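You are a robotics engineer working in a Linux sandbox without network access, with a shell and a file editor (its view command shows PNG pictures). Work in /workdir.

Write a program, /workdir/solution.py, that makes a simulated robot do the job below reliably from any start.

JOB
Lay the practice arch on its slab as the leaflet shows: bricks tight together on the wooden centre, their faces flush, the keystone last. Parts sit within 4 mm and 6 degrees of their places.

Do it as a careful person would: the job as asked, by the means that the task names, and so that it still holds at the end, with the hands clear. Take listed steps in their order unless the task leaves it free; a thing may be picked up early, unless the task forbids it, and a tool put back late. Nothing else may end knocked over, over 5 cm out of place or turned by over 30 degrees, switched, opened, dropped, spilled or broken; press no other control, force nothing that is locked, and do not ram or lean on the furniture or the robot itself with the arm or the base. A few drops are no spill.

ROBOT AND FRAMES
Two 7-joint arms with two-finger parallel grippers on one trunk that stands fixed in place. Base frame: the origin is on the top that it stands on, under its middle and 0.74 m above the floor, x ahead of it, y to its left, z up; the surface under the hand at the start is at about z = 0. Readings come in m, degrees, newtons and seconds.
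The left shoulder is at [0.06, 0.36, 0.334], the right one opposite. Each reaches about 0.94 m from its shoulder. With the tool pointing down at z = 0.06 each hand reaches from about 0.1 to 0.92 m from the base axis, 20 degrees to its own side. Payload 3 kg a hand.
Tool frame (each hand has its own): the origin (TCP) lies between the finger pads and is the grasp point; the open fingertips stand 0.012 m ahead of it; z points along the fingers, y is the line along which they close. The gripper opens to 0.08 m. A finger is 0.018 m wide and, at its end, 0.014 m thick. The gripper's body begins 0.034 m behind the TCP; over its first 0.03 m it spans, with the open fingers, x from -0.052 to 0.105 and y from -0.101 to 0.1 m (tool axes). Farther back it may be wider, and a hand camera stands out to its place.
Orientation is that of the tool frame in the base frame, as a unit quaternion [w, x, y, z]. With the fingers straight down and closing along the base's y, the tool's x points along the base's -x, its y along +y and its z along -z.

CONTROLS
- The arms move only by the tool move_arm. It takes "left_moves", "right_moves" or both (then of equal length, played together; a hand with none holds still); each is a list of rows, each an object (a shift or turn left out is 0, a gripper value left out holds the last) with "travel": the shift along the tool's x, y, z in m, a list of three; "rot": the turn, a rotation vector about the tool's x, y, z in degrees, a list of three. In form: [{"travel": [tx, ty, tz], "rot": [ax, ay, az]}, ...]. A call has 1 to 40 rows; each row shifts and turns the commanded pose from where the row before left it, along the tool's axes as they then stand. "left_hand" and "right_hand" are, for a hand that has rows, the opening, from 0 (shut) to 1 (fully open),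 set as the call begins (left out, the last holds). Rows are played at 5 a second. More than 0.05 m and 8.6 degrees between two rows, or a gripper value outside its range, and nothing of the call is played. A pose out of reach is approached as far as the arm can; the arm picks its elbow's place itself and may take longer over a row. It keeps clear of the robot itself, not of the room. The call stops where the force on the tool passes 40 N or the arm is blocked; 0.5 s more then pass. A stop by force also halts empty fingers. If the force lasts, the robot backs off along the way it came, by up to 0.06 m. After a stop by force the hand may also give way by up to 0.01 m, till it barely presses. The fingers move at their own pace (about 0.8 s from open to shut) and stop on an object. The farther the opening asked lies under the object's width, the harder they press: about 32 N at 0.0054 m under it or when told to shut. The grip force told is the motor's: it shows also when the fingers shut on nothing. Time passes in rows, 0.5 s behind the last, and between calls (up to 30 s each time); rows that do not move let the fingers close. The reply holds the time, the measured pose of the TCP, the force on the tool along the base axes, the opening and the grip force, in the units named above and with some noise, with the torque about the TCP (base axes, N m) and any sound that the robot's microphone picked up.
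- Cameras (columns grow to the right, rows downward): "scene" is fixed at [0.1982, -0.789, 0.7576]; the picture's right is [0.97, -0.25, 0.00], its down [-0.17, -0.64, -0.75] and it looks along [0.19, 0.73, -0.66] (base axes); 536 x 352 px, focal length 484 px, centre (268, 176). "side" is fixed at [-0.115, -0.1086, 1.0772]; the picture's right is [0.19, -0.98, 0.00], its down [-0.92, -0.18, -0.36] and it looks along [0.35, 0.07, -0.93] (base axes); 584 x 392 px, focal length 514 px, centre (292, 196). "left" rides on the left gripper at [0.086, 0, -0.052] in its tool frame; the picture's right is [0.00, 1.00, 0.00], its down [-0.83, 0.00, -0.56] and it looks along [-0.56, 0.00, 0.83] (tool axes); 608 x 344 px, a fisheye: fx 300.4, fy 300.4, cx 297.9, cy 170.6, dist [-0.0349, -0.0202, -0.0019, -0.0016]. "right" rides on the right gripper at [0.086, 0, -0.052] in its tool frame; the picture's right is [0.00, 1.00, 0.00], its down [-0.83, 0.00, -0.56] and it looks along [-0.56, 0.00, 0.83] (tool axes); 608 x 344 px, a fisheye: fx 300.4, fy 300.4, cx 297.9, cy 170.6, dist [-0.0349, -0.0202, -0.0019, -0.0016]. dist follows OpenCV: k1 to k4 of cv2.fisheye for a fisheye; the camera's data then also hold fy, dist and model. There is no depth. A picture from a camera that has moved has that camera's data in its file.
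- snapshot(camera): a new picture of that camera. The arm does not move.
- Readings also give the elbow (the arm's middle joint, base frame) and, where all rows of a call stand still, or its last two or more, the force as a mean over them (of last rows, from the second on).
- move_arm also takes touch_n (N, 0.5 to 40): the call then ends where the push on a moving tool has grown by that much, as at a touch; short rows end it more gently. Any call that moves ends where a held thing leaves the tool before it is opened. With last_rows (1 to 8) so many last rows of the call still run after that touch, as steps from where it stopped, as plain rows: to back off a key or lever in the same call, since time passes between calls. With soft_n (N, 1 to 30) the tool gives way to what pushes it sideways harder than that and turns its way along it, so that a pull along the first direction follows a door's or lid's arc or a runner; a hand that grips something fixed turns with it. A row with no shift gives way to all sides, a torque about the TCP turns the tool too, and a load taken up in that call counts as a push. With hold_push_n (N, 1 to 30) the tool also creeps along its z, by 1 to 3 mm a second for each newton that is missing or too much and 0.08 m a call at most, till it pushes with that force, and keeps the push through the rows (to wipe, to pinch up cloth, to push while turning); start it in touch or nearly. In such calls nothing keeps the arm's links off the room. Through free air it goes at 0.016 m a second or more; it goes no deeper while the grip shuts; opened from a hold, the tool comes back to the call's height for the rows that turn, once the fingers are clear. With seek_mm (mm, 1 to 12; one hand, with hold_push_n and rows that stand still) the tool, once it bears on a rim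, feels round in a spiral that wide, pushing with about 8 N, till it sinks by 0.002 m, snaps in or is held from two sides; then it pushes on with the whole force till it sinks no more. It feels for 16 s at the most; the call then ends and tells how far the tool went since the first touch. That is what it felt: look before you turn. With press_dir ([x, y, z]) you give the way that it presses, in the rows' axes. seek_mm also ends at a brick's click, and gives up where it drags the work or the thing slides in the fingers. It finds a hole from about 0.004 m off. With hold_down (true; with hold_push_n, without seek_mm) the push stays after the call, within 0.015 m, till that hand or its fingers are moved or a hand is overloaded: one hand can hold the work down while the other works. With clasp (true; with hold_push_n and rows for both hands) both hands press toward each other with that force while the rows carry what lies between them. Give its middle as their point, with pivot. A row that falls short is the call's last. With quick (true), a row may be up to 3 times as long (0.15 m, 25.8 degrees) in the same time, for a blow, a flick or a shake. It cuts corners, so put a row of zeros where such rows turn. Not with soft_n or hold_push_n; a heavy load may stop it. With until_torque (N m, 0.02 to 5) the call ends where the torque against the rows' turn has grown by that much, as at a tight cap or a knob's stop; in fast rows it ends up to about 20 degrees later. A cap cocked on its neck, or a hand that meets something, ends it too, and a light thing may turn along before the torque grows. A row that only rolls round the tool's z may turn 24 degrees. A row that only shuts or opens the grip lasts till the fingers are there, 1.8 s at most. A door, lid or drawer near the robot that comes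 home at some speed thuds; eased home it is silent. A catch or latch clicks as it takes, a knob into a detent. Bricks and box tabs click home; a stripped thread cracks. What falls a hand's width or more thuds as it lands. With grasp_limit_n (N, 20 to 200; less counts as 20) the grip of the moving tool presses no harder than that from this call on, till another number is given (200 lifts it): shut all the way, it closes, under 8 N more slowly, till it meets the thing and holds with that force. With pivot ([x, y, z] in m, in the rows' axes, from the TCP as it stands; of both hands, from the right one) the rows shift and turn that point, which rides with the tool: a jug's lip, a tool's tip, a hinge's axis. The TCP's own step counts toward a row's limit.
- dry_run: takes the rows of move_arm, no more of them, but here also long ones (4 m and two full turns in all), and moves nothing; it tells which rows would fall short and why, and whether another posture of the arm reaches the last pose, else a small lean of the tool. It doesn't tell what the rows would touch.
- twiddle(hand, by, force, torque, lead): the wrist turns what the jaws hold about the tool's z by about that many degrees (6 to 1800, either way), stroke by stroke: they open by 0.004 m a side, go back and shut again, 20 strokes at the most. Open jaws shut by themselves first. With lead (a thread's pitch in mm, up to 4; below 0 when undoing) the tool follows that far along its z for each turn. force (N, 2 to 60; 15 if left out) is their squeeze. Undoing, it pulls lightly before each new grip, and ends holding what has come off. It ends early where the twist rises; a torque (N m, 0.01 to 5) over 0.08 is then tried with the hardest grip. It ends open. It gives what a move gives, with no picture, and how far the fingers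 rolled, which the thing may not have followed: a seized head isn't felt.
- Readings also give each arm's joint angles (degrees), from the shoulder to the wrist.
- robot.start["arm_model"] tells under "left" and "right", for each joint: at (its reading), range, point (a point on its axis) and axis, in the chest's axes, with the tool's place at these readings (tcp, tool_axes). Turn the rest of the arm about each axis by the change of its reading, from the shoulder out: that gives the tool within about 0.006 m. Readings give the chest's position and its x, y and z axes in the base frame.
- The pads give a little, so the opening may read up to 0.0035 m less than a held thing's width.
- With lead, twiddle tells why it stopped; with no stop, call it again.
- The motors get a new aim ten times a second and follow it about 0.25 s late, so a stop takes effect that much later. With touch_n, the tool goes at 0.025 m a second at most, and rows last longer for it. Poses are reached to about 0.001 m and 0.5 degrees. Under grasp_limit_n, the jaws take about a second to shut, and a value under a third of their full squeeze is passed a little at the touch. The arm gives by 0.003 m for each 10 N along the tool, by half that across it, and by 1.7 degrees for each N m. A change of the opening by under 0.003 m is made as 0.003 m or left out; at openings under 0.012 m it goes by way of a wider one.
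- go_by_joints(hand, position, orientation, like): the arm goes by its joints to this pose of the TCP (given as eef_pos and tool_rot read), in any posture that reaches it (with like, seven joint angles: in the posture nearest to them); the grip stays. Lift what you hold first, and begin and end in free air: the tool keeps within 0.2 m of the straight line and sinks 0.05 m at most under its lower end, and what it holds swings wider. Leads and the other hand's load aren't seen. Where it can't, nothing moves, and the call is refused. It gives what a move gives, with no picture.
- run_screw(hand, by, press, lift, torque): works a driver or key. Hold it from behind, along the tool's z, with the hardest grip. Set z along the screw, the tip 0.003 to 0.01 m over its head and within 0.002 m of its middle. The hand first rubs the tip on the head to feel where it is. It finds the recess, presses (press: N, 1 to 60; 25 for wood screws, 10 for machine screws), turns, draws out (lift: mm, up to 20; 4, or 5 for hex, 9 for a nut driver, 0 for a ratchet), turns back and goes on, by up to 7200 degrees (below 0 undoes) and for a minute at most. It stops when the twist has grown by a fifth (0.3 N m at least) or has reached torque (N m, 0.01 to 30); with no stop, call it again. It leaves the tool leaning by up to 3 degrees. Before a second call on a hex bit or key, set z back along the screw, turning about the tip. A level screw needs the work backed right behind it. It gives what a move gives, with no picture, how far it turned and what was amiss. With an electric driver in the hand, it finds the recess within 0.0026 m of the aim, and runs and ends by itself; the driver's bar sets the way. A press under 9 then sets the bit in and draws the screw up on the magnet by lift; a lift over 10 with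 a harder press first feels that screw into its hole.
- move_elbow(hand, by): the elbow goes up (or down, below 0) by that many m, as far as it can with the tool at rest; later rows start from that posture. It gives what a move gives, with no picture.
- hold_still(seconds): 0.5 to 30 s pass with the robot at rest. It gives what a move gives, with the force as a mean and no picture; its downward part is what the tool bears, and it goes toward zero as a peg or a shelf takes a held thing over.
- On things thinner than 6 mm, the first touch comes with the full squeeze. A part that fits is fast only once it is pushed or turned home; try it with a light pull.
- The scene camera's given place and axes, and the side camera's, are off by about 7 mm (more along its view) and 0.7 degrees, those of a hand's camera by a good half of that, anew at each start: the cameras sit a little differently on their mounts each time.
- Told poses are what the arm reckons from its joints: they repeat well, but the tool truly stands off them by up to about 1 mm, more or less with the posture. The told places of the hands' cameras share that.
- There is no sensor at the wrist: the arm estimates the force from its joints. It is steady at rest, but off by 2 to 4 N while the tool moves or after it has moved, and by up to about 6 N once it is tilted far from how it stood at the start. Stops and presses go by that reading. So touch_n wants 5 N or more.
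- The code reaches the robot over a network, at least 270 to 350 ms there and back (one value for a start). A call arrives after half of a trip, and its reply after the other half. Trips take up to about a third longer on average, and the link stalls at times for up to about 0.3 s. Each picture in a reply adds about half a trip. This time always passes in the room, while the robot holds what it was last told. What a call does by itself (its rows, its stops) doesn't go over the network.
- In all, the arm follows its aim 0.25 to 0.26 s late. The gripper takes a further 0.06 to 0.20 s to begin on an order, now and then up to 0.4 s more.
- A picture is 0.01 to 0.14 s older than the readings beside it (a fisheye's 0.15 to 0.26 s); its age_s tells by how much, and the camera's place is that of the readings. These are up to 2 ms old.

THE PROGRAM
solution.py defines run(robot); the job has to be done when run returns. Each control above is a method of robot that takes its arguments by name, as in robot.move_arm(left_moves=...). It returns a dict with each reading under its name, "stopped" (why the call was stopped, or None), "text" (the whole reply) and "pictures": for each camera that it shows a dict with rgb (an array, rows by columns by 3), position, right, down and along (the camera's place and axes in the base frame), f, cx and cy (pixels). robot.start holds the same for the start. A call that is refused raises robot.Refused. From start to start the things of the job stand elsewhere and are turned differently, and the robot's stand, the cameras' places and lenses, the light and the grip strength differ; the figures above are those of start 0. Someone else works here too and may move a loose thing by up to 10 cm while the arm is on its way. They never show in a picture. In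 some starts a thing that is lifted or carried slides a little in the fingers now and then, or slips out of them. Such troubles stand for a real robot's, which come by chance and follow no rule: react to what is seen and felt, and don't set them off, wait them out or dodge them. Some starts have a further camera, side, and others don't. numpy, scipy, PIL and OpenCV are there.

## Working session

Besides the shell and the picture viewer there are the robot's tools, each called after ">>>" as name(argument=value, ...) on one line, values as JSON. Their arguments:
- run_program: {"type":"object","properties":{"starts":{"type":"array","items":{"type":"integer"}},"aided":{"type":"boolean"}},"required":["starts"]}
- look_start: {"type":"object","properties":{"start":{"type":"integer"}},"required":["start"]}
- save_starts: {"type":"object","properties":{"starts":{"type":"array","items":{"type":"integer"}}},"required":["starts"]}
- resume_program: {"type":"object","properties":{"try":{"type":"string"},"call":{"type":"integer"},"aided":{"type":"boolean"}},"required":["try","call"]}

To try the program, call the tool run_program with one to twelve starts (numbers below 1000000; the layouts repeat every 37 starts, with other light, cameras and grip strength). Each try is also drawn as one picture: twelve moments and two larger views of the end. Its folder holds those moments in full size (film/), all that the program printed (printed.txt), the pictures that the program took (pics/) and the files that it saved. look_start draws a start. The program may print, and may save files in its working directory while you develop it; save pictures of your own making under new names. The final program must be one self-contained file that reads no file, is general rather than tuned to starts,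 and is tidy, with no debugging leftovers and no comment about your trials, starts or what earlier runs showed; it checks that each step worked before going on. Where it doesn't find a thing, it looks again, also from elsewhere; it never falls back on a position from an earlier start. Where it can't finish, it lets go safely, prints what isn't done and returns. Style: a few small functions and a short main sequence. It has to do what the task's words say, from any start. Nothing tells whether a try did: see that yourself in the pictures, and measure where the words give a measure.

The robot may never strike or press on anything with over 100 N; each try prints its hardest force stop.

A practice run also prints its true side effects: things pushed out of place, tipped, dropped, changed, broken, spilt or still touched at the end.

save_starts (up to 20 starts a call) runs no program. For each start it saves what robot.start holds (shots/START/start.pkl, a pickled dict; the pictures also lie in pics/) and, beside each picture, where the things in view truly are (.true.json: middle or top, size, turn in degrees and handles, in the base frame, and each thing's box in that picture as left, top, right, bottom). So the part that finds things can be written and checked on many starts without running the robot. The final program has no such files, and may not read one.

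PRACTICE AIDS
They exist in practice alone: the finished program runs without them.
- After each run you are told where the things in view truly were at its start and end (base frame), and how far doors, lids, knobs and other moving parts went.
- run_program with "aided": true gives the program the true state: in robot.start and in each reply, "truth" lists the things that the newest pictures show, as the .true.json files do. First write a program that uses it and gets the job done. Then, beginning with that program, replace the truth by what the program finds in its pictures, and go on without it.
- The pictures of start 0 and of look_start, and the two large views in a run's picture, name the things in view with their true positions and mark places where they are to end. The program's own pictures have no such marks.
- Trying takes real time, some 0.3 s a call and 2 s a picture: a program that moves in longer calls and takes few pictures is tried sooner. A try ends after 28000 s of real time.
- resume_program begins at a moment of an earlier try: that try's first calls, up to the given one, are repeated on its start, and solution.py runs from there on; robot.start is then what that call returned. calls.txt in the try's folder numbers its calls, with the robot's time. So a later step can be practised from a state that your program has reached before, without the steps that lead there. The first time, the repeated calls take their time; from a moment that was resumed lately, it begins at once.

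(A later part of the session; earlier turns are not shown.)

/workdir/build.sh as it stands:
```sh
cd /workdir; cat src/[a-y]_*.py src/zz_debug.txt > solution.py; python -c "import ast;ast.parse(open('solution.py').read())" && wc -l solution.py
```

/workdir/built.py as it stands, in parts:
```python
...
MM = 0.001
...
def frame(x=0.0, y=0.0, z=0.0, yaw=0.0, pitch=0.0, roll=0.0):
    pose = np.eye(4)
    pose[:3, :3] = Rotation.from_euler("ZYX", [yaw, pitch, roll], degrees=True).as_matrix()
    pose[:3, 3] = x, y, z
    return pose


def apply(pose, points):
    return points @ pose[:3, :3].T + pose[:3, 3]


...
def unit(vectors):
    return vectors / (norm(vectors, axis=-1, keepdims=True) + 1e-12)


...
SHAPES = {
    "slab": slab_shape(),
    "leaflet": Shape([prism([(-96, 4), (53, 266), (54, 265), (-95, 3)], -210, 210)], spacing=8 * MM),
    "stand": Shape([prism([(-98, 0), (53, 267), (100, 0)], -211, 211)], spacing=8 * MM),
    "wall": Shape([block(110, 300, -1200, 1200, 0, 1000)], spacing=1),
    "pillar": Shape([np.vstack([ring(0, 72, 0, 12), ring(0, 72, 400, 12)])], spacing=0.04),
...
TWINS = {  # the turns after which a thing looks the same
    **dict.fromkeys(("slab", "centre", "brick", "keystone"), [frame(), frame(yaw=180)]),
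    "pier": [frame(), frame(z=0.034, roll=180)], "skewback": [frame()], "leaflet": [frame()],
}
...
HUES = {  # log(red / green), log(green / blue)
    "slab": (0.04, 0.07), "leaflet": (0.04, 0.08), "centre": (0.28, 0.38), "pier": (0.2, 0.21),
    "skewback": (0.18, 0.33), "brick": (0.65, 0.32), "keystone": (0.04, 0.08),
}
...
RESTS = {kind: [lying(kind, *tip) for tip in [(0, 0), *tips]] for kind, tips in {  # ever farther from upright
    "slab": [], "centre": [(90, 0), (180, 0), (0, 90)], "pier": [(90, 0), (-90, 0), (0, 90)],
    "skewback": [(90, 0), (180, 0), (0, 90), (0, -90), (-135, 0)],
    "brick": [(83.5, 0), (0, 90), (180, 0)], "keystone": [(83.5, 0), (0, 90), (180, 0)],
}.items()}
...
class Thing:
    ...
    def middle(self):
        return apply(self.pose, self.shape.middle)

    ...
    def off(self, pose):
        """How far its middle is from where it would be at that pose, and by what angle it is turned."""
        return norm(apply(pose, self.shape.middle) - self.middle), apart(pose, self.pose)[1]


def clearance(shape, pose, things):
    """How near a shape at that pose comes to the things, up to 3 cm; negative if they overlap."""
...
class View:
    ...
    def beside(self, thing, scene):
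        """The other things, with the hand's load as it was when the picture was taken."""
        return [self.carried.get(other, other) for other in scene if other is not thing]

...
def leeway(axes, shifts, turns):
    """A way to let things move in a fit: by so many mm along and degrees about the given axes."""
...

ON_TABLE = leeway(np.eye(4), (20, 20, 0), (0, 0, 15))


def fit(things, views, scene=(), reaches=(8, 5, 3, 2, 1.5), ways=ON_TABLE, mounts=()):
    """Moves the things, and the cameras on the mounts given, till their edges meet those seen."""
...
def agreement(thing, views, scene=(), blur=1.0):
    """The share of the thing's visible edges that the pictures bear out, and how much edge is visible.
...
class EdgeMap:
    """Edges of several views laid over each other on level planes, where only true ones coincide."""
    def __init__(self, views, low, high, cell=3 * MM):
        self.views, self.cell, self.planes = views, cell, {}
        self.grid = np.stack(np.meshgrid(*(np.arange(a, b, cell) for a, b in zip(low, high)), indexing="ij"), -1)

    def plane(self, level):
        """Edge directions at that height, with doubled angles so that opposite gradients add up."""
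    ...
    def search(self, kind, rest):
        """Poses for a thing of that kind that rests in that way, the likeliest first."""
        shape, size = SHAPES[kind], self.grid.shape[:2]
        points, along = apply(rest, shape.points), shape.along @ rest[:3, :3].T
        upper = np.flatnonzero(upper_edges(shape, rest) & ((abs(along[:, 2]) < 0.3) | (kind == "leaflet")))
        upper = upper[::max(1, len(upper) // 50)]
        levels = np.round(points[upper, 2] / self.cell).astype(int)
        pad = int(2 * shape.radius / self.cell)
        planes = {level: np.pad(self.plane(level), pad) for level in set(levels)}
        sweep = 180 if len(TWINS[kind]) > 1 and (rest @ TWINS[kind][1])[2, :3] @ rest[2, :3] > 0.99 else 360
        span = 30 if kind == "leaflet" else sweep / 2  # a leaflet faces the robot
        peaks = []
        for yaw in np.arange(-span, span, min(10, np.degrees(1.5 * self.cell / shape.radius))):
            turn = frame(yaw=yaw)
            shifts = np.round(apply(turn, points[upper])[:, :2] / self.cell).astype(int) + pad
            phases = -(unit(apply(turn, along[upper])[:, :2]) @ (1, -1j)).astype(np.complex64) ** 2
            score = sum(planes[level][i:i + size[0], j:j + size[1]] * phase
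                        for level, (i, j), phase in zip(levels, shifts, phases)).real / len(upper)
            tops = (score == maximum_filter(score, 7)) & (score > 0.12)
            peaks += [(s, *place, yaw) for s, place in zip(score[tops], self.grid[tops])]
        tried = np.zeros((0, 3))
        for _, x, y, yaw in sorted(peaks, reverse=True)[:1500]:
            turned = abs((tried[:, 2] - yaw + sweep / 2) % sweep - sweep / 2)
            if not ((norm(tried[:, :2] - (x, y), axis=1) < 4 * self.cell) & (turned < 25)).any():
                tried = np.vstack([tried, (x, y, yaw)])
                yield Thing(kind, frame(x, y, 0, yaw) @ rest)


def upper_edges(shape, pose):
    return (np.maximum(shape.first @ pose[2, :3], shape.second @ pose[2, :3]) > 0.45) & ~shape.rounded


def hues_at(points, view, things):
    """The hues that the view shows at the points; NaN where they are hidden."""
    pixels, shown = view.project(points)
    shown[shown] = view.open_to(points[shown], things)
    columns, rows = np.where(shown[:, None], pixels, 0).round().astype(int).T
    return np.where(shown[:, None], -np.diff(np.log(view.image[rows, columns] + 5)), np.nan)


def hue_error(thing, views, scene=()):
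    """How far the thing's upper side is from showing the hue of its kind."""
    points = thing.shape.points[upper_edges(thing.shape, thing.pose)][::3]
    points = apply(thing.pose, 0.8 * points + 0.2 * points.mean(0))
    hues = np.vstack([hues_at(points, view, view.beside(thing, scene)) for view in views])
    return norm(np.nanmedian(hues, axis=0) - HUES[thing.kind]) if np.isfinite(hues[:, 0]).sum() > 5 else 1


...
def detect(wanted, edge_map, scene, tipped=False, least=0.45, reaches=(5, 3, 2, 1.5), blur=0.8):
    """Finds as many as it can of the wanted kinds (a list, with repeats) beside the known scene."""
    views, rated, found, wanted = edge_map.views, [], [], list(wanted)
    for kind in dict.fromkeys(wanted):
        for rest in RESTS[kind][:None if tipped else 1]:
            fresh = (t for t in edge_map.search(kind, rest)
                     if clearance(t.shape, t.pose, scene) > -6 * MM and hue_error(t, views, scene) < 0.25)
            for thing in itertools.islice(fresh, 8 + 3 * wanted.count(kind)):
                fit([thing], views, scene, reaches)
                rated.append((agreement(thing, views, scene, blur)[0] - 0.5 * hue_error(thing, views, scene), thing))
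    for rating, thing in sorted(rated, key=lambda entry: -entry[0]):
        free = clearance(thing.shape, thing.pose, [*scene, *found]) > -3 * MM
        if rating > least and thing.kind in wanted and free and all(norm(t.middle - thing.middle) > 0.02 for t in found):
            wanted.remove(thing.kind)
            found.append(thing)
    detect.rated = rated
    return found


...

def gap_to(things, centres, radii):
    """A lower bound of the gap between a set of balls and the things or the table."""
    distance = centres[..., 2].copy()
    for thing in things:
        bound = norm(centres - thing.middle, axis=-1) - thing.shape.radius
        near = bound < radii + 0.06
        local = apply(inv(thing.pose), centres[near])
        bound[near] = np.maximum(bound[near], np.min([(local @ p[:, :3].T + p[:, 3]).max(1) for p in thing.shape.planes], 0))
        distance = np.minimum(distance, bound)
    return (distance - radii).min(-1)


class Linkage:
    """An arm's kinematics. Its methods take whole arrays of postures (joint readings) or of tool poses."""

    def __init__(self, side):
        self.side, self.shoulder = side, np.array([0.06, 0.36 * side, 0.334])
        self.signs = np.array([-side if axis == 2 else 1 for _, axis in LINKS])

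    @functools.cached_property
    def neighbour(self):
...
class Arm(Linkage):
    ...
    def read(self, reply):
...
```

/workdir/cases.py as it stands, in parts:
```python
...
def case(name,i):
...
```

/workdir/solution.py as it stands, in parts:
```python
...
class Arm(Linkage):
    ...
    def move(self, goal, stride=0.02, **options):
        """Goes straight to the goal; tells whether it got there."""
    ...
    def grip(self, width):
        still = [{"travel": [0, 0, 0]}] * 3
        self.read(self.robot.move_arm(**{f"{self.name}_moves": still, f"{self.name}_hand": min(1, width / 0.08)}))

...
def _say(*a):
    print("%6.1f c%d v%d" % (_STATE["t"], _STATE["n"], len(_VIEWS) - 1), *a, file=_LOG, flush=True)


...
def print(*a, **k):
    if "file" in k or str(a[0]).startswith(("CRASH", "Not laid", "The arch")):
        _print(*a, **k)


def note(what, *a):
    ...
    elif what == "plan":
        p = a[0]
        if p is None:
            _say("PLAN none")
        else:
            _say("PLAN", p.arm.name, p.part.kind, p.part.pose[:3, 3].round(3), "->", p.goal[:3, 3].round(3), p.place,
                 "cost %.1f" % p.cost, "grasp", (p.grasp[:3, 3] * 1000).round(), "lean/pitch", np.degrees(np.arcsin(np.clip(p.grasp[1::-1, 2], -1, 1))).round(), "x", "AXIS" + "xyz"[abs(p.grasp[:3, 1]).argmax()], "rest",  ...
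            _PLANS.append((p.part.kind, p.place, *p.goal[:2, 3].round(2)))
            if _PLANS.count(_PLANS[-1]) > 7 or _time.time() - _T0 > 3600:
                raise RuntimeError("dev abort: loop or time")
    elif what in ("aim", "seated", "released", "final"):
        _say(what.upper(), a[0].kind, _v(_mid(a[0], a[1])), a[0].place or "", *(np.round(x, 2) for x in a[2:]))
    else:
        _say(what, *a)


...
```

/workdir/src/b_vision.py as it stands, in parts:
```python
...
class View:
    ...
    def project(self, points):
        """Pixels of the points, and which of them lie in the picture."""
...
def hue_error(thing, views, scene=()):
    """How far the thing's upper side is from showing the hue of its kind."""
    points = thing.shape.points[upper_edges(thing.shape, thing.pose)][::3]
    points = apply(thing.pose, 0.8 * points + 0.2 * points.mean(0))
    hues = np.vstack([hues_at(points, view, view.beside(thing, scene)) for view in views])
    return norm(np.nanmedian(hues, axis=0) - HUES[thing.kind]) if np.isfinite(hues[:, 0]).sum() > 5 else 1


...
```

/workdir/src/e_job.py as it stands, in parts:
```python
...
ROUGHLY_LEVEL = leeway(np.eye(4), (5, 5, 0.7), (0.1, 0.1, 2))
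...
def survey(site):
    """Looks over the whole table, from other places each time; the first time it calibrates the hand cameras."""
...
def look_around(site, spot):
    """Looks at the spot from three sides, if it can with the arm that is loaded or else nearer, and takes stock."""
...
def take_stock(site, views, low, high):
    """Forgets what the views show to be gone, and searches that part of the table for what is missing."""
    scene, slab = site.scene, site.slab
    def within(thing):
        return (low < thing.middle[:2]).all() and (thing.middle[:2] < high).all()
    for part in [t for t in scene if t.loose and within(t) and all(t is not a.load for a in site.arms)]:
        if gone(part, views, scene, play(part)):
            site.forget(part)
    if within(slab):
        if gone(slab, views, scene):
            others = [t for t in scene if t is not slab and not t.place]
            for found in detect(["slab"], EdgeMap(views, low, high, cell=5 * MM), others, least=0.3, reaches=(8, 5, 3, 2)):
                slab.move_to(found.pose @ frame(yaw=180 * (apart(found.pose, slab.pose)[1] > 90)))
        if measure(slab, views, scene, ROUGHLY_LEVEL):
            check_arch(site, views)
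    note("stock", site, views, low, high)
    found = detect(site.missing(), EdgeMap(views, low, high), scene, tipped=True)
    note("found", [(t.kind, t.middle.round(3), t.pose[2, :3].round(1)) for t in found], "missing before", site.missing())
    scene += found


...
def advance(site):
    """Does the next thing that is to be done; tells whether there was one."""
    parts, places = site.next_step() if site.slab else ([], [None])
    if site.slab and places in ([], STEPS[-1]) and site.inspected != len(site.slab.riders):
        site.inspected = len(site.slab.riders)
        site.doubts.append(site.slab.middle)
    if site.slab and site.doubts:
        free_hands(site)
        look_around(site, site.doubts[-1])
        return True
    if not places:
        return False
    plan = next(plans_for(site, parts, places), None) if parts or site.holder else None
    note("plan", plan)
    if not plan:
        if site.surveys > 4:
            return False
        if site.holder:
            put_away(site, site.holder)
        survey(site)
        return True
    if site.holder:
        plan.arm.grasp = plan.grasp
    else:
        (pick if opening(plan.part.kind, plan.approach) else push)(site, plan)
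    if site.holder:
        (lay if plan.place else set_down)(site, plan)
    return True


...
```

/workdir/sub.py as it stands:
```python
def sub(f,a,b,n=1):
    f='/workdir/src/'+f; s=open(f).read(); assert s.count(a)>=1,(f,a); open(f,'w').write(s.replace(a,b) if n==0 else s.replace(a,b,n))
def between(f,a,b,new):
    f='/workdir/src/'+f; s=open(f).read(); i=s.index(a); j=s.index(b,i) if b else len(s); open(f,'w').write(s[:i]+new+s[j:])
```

```bash
cd /workdir && export OMP_NUM_THREADS=1 && cat > /tmp/e3.py <<'E'
import sys; sys.path.insert(0,'/workdir')
from sub import *
between('c_arm.py','def gap_to(','class Linkage','''def gap_to(things, centres, radii):
    """A lower bound of the gap between a set of balls and the things or the table."""
    return (np.minimum(centres[..., 2], distances(things, centres, radii + 0.06)) - radii).min(-1)


''')
s=open('/workdir/src/a_geometry.py').read()
s+='''

def distances(things, points, within):
    """For each point a lower bound of its distance to the things, which is close if it is within the given length."""
    least = np.full(points.shape[:-1], np.inf)
    for thing in things:
        bound = norm(points - thing.middle, axis=-1) - thing.shape.radius
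        near = bound < within
        local = apply(inv(thing.pose), points[near])
        bound[near] = np.maximum(bound[near], np.min([(local @ p[:, :3].T + p[:, 3]).max(1) for p in thing.shape.planes], 0))
        least = np.minimum(least, bound)
    return least
'''
open('/workdir/src/a_geometry.py','w').write(s)
sub('b_vision.py','''ON_TABLE = leeway(np.eye(4), (20, 20, 0), (0, 0, 15))
''','''ON_TABLE, ANYHOW = leeway(np.eye(4), (20, 20, 0), (0, 0, 15)), leeway(np.eye(4), (8, 8, 8), (10, 10, 10))
''')
sub('b_vision.py','''        self.views, self.cell, self.planes = views, cell, {}''','''        self.views, self.bounds, self.cell, self.planes = views, (low, high), cell, {}''')
sub('b_vision.py','''def upper_edges(shape, pose):''','''    def search_leaning(self, kind, scene):
        """Poses for a thing of that kind that lies on or against other things in any way, the likeliest first."""
        shape, cell, pad = SHAPES[kind], self.cell, int(SHAPES[kind].radius / self.cell) + 1
        cells = np.argwhere(np.ones((*self.grid.shape[:2], int(0.16 / cell))))
        spots = np.c_[self.grid[cells[:, 0], cells[:, 1]], cells[:, 2] * cell]
        gaps = distances(scene, spots, shape.radius)
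        keep = (gaps > 0.009) & (gaps < shape.radius) & (spots[:, 2] > 0.012)
        errors = np.array([norm(hues_at(spots[keep], view, view.beside(None, scene)) - HUES[kind], axis=1) for view in self.views])
        keep[keep] = (errors < 0.25).sum(0) > 1 + 4 * (errors >= 0.25).sum(0)
        volume = np.pad(np.dstack([self.plane(level) for level in range(cells[-1, 2] + pad)]), pad)
        strides, spots, peaks, tried = np.array(volume.strides) // volume.itemsize, spots[keep], [], []
        starts = (cells[keep] + pad) @ strides
        for pose in TUMBLES @ frame(*-shape.middle):
            upper = np.flatnonzero(upper_edges(shape, pose) & (abs(shape.along @ pose[2, :3]) < 0.8))
            upper = upper[::max(1, len(upper) // 36)]
            shifts = np.round(apply(pose, shape.points[upper]) / cell).astype(int) @ strides
            score = (volume.take(starts[:, None] + shifts) @ phases_of(shape.along[upper], pose)).real / (len(upper) + 1)
            score *= spots[:, 2] + apply(pose, shape.corners)[:, 2].min() > -cell
            peaks += [(score[best], frame(*spots[best]) @ pose) for best in np.argsort(-score)[:3]]
        for _, pose in sorted(peaks, key=lambda peak: -peak[0]):
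            thing = Thing(kind, pose)
            known = (thing.off(twin) for other in tried if norm(other.middle - thing.middle) < 2.1 * cell for twin in other.pose @ TWINS[kind])
            if all(angle > 20 for _, angle in known) and abs(clearance(shape, pose, scene)) < 2 * cell:
                tried.append(Thing(kind, pose))
                yield thing


TUMBLES = np.array([frame(yaw=yaw, roll=np.degrees(np.arccos(0.99 - turn / 50))) @ frame(yaw=137.5 * turn)  # evenly spread
                    for turn in range(100) for yaw in range(0, 360, 15)])


def phases_of(directions, pose):
    """The factors that make an edge map real and positive where its edges run in these directions."""
    return -(unit(directions @ pose[:2, :3].T) @ (1, -1j)).astype(np.complex64) ** 2


def upper_edges(shape, pose):''')
sub('b_vision.py','''                yield Thing(kind, frame(x, y, 0, yaw) @ rest)


    def search_leaning''','''                yield Thing(kind, frame(x, y, 0, yaw) @ rest)

    def search_leaning''')
sub('b_vision.py','''            phases = -(unit(apply(turn, along[upper])[:, :2]) @ (1, -1j)).astype(np.complex64) ** 2
            score = sum(planes[level][i:i + size[0], j:j + size[1]] * phase
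                        for level, (i, j), phase in zip(levels, shifts, phases)).real / len(upper)''','''            score = sum(planes[level][i:i + size[0], j:j + size[1]] * phase
                        for level, (i, j), phase in zip(levels, shifts, phases_of(along[upper], turn))).real / len(upper)''')
between('b_vision.py','''    for kind in dict.fromkeys(wanted):
        for rest''','''    for rating, thing in sorted(rated''','''    for kind in dict.fromkeys(wanted):
        searches = [(edge_map.search(kind, rest), 8, reaches, ON_TABLE, 0) for rest in RESTS[kind][:None if tipped else 1]]
        if tipped:
            coarse = EdgeMap(views, *edge_map.bounds, cell=SHAPES[kind].radius / 9)
            searches.append((coarse.search_leaning(kind, scene), 150, (8, *reaches), ANYHOW, 0.05))
        for things, count, steps, ways, handicap in searches:
            fresh = (t for t in things if clearance(t.shape, t.pose, scene) > -6 * MM and hue_error(t, views, scene) < 0.25)
            for thing in itertools.islice(fresh, count + 3 * wanted.count(kind)):
                fit([thing], views, scene, steps, ways)
                rated.append((agreement(thing, views, scene, blur)[0] - 0.5 * hue_error(thing, views, scene) - handicap, thing))
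''')
sub('b_vision.py','''        free = clearance(thing.shape, thing.pose, [*scene, *found]) > -3 * MM
''','''        free = clearance(thing.shape, thing.pose, [t for t in scene + found if t.kind != "stand"]) > -3 * MM
''')
E
python /tmp/e3.py && cat > t33.py <<'E'
from cases import *
import built
C=pickle.load(open('cases.pkl','rb'))
keys=list(dict.fromkeys((c['name'],c['i']) for c in C if c['centre'][2]<.2 and c['nu']<=3))
for name,i in keys[int(sys.argv[1])::2]:
    views,scene,missing,U,low,high=case(name,i); t0=time.time()
    U=[u for u in U if u['centre'][2]<.2]
    found=detect(missing,EdgeMap(views,low,high),scene,tipped=True)
    rt={id(t):r for r,t in detect.rated}
    out=[]
    for t in found:
        d=min([(norm(t.middle-u['centre']),k) for k,u in enumerate(U) if NAME[u['name']]==t.kind],default=(1,-1))
        if d[0]<.005: U.pop(d[1]); out.append('%s%d:%.2f'%(t.kind[:2],t.rest,rt[id(t)]))
        else: out.append('FALSE %s %s %.2f d%.0f'%(t.kind,t.middle.round(3).tolist(),rt[id(t)],d[0]*1000))
    for u in U:
        c=np.array(u['centre'])
        if (low+.03<c[:2]).all() and (c[:2]<high-.03).all(): out.append('MISS %s %s %d best %.2f'%(u['name'],u['centre'],u['tilt'],max([r for r,t in detect.rated if norm(t.middle-c)<.005],default=0)))
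    print(name,i,*out,'%.0fs'%(time.time()-t0),flush=True)
E
(python t33.py 0 > o1.txt 2>&1 & python t33.py 1 > o2.txt 2>&1; wait; cat o1.txt o2.txt | wc -l; grep -hE "FALSE|MISS|Error|Warn" o1.txt o2.txt; cat o1.txt o2.txt | grep -oE "[a-z]{2}[0-9]:0\.[0-9]+" | cut -d: -f2 | sort | head -12 | xargs)
```

```text
Still running in the background as job /tmp/bash_jobs.1000/d9fbb192b0e6 (pid 7404).
```

```bash
cd /workdir && sleep 200; cat /tmp/bash_jobs.1000/d9fbb192b0e6/stdout; cat o1.txt o2.txt | wc -l; grep -hE "FALSE|MISS|Error|Warn" o1.txt o2.txt; tail -n 3 o1.txt o2.txt
```

```text
68
020_start10 134 br1:0.58 MISS arch brick [0.341, -0.004, 0.104] 109 best 0.00 MISS arch brick [0.346, 0.008, 0.141] 79 best 0.00 56s
020_start24 129 br3:0.77 MISS arch brick [0.323, -0.056, 0.101] 84 best 0.29 31s
/workdir/built.py:515: RuntimeWarning: Mean of empty slice.
numpy/_core/_methods.py:136: RuntimeWarning: invalid value encountered in divide
020_start10 128 br4:0.55 MISS arch brick [0.341, -0.005, 0.104] 109 best 0.26 23s
020_start26 98 sk6:0.79 br4:0.65 MISS arch brick [0.428, 0.123, 0.016] 84 best 0.00 72s
020_start6 98 br1:0.63 MISS arch brick [0.427, 0.096, 0.036] 138 best 0.00 MISS arch brick [0.329, 0.083, 0.091] 128 best 0.00 28s
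==> o1.txt <==
020_start6 68 br1:0.70 33s
020_start6 80 ke2:0.73 57s
020_start6 92 br4:0.54 br4:0.51 38s

==> o2.txt <==
020_start6 74 br1:0.67 br1:0.67 71s
020_start6 86 br4:0.55 34s
020_start6 98 br1:0.63 MISS arch brick [0.427, 0.096, 0.036] 138 best 0.00 MISS arch brick [0.329, 0.083, 0.091] 128 best 0.00 28s
```

```bash
cd /workdir && sleep 420; cat /tmp/bash_jobs.1000/d9fbb192b0e6/stdout; cat o1.txt o2.txt | wc -l
```

```text
92
```

```bash
cd /workdir && cat /tmp/bash_jobs.1000/d9fbb192b0e6/stdout | cut -c1-200
```

```text
94
020_start10 134 br1:0.58 MISS arch brick [0.341, -0.004, 0.104] 109 best 0.00 MISS arch brick [0.346, 0.008, 0.141] 79 best 0.00 56s
020_start24 129 br3:0.77 MISS arch brick [0.323, -0.056, 0.101] 84 best 0.29 31s
/workdir/built.py:515: RuntimeWarning: Mean of empty slice.
numpy/_core/_methods.py:136: RuntimeWarning: invalid value encountered in divide
020_start6 106 br1:0.58 MISS arch brick [0.426, 0.096, 0.036] 138 best 0.00 MISS arch brick [0.329, 0.083, 0.091] 128 best 0.00 28s
020_start7 74 br1:0.58 MISS arch brick [0.514, 0.141, 0.016] 84 best 0.00 38s
020_start7 86 ke1:0.62 MISS arch brick [0.514, 0.141, 0.016] 84 best 0.00 81s
020_start10 128 br4:0.55 MISS arch brick [0.341, -0.005, 0.104] 109 best 0.26 23s
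020_start26 98 sk6:0.79 br4:0.65 MISS arch brick [0.428, 0.123, 0.016] 84 best 0.00 72s
020_start6 98 br1:0.63 MISS arch brick [0.427, 0.096, 0.036] 138 best 0.00 MISS arch brick [0.329, 0.083, 0.091] 128 best 0.00 28s
020_start7 116 br1:0.75 br1:0.64 MISS arch brick [0.302, -0.167, 0.116] 83 best 0.00 21s
017_start28 101 br4:0.61 MISS arch brick [0.335, 0.054, 0.089] 39 best 0.00 21s
019_start5 66 MISS skewback [0.359, -0.317, 0.039] 90 best 0.44 23s
0.46 0.48 0.48 0.49 0.50 0.51 0.51 0.52 0.54 0.55 0.55 0.55
```

```bash
cd /workdir && export OMP_NUM_THREADS=1 && python - <<'E'
import sys; sys.path.insert(0,'/workdir')
from sub import *
sub('b_vision.py','0.8 * points + 0.2 * points.mean(0)','0.8 * points + 0.2 * thing.shape.middle')
E
python - <<'E'
from cases import *
rows=[]
for name,i,c in (('020_start7',74,(0.514,0.141,0.016)),('019_start5',66,(0.359,-0.317,0.039))):
    views,scene,missing,U,low,high=case(name,i); ims=[]; print((low+high)/2)
    for v in views:
        px,ins=v.project(np.array([c])); im=v.lens['rgb'][...,::-1].copy()
        cv2.circle(im,tuple(px[0].astype(int)),40,(0,255,0),1); ims.append(im[:,60:-60])
    rows.append(np.hstack(ims))
cv2.imwrite('v/a.png',np.vstack(rows))
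E
```

```text
[ 0.32 -0.08]
[ 0.35 -0.35]
```

View /workdir/v/a.png

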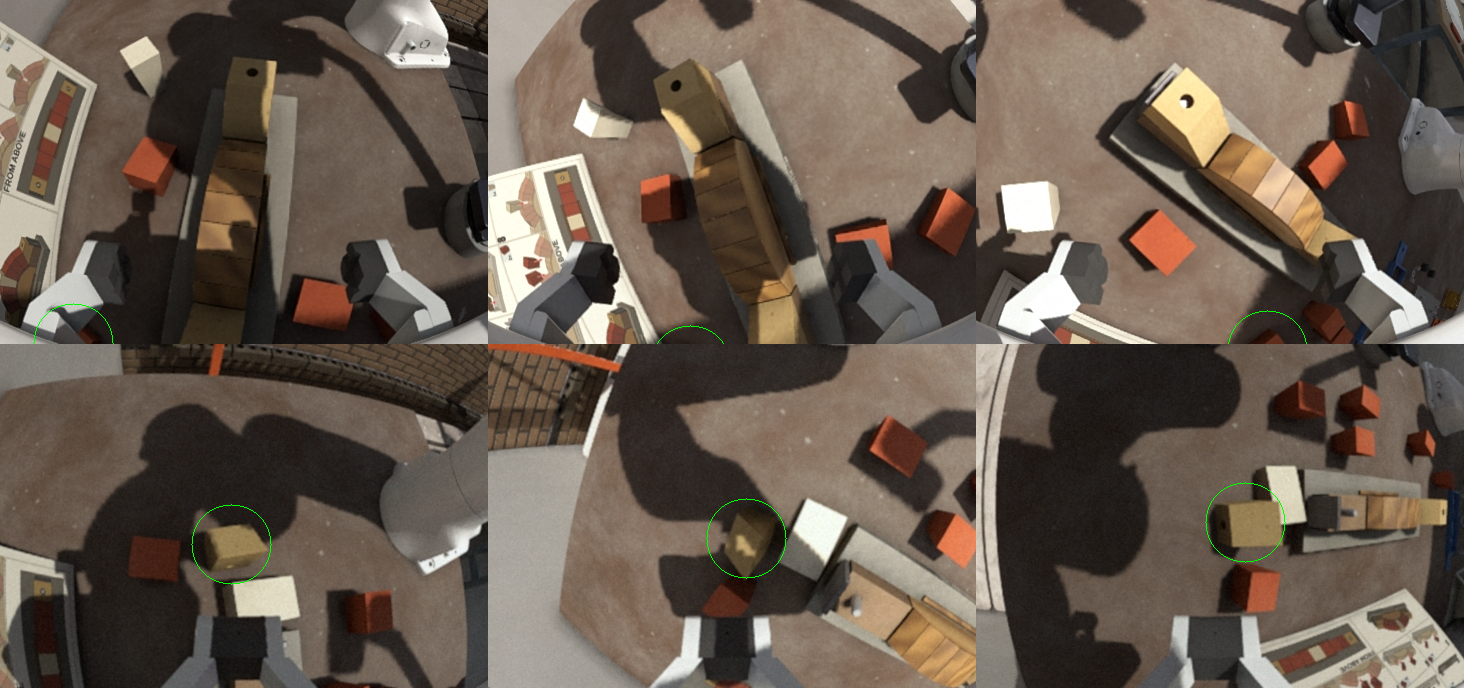

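```bash
cd /workdir && export OMP_NUM_THREADS=1 && cat > t34.py <<'E'
from cases import *
for a in sys.argv[1:]:
    name,i=a.split(':'); i=int(i)
    views,scene,missing,U,low,high=case(name,i); t0=time.time()
    found=detect(missing,EdgeMap(views,low,high),scene,tipped=True,least=.42)
    rt={id(t):r for r,t in detect.rated}
    print(name,i,len(views),missing,[(u['centre'],u['tilt']) for u in U],[(t.middle.round(3).tolist(),round(float(rt[id(t)]),2),t.rest) for t in found],
      'false',[round(float(r),2) for r,t in sorted(detect.rated,key=lambda e:-e[0]) if all(norm(t.middle-u['centre'])>.02 for u in U)][:2],'%.0fs'%(time.time()-t0),flush=True)
E
grep -h "found" runs/017_start28/log.txt | awk '{print $3}' | xargs
(python t34.py 019_start23:124 019_start23:134 019_start23:148 019_start23:158 > o1.txt 2>&1 & python t34.py 019_start5:76 019_start5:66 017_start28:107 > o2.txt 2>&1; wait; cat o1.txt o2.txt)
```

```text
v35 v59 v68 v74 v87 v93 v101 v107
019_start23 124 10 ['brick'] [([0.447, -0.659, 0.03], 60)] [([0.448, -0.661, 0.028], 0.56, 4)] false [0.36, 0.27] 59s
019_start23 134 10 ['brick'] [([0.447, -0.659, 0.03], 60)] [([0.448, -0.661, 0.029], 0.62, 4)] false [0.47, 0.45] 53s
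019_start23 148 10 ['brick'] [([0.447, -0.659, 0.03], 60)] [([0.447, -0.662, 0.027], 0.53, 4)] false [0.32, 0.28] 53s
019_start23 158 10 ['brick'] [([0.447, -0.659, 0.03], 60)] [([0.448, -0.661, 0.029], 0.6, 4)] false [0.31, 0.31] 57s
019_start5 76 10 ['skewback'] [([0.359, -0.317, 0.039], 90)] [([0.359, -0.317, 0.039], 0.61, 1)] false [0.35, 0.32] 92s
019_start5 66 3 ['skewback'] [([0.359, -0.317, 0.039], 90)] [([0.359, -0.317, 0.039], 0.44, 1)] false [0.22, 0.22] 26s
017_start28 107 3 ['brick', 'brick', 'brick'] [([0.335, 0.054, 0.089], 39), ([0.423, -0.066, 0.029], 40), ([0.209, 0.308, 0.028], 180)] [([0.421, -0.066, 0.031], 0.57, 4), ([0.334, 0.053, 0.09], 0.57, 4)] false [0.3, 0.26] 30s
```

```bash
cd /workdir && export OMP_NUM_THREADS=1 && python - <<'E'
from cases import *
views,scene,missing,U,low,high=case('019_start23',134)
found=detect(missing,EdgeMap(views,low,high),scene,tipped=True,least=.42)
for r,t in sorted(detect.rated,key=lambda e:-e[0]):
    if norm(t.middle-U[0]['centre'])>.02 and r>.35: print(round(r,2),t.middle.round(3),t.rest,clearance(t.shape,t.pose,scene),agreement(t,views,scene))
views,scene,missing,U,low,high=case('017_start28',107); ims=[]; print((low+high)/2)
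for v in views:
    px,ins=v.project(np.array([(0.209,0.308,0.028)])); im=v.lens['rgb'][...,::-1].copy()
    cv2.circle(im,tuple(px[0].astype(int)),40,(0,255,0),1); ims.append(im[:,60:-60])
cv2.imwrite('v/a.png',np.hstack(ims))
print([(t.kind,t.middle.round(3)) for t in scene if norm(t.middle-(0.209,0.308,0.028))<.12])
E
```

```text
0.47 [ 0.44 -0.65  0.05] 4 0.007689584577703273 (np.float64(0.5916341800516888), np.float64(75.0))
0.45 [ 0.44 -0.65  0.05] 4 0.008566612299668493 (np.float64(0.5928942415590561), np.float64(132.0))
0.45 [ 0.45 -0.66  0.06] 4 0.004314134149067089 (np.float64(0.579545734663319), np.float64(87.0))
0.44 [ 0.37 -0.57  0.13] 4 -0.011840187613279636 (np.float64(0.5756777553537858), np.float64(212.0))
0.39 [ 0.37 -0.61  0.15] 4 -0.007260877130561619 (np.float64(0.5693525380172438), np.float64(66.0))
0.39 [ 0.44 -0.65  0.07] 4 0.010714620980706595 (np.float64(0.5274680987573207), np.float64(86.0))
0.39 [ 0.45 -0.65  0.06] 4 0.001216323639238355 (np.float64(0.5130536661244912), np.float64(217.0))
0.36 [ 0.37 -0.64  0.14] 4 -0.005036536229351615 (np.float64(0.5667419100738047), np.float64(182.0))
0.36 [ 0.44 -0.65  0.06] 4 0.0026638378490444446 (np.float64(0.4748115040204398), np.float64(212.0))
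0.35 [ 0.44 -0.65  0.06] 4 0.015468092824157453 (np.float64(0.4919653561905459), np.float64(144.0))
[ 0.24 -0.04]
[]
```

View /workdir/v/a.png

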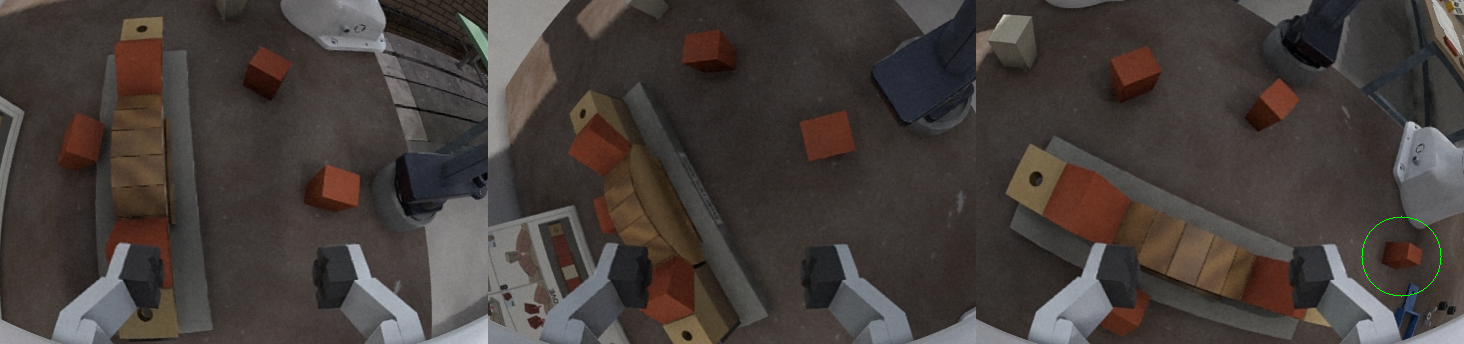

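```bash
cd /workdir && cat > /tmp/e4.py <<'E'
import sys; sys.path.insert(0,'/workdir')
from sub import *
sub('e_job.py','EdgeMap(views, low, high), scene, tipped=True)','EdgeMap(views, low, high), scene, tipped=True, least=0.42)')
sub('e_job.py','''        look_around(site, site.doubts[-1])
        return True''','''        look_around(site, site.doubts[-1])
        if site.missing() and not site.holder and site.surveys < 5:
            survey(site)
        return True''')
sub('e_job.py','if site.surveys > 4:','if site.surveys > 7:')
sub('zz_debug.txt','_time.time() - _T0 > 3600','_time.time() - _T0 > 4200')
E
python /tmp/e4.py && cat > exp5.txt <<'E'


_take_aim, _DROPS = take_aim, []


def take_aim(site, arm, views, ways, least):
    if not _DROPS:
        _DROPS.append(np.random.default_rng(int(arm.robot.start["pictures"]["left"]["rgb"].sum()) % 99991))
    p = (0.25 if ways is ROUGHLY_LEVEL else 0.1 if not views else 0.04)
    if len(_DROPS) < 6 and _DROPS[0].random() < p:
        _DROPS.append(1)
        _say("NOTE injected drop", arm.load.kind, arm.load.middle.round(3))
        arm.robot.move_arm(**{f"{arm.name}_moves": [{"travel": [0, 0, 0]}] * 4, f"{arm.name}_hand": 0.8})
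        arm.move(frame(z=0.0) @ arm.pose)
        arm.grip(0)
    _take_aim(site, arm, views, ways, least)
E
sh build.sh && cat exp5.txt >> solution.py && python -c "import ast;ast.parse(open('solution.py').read())"
```

```text
1608 solution.py
```

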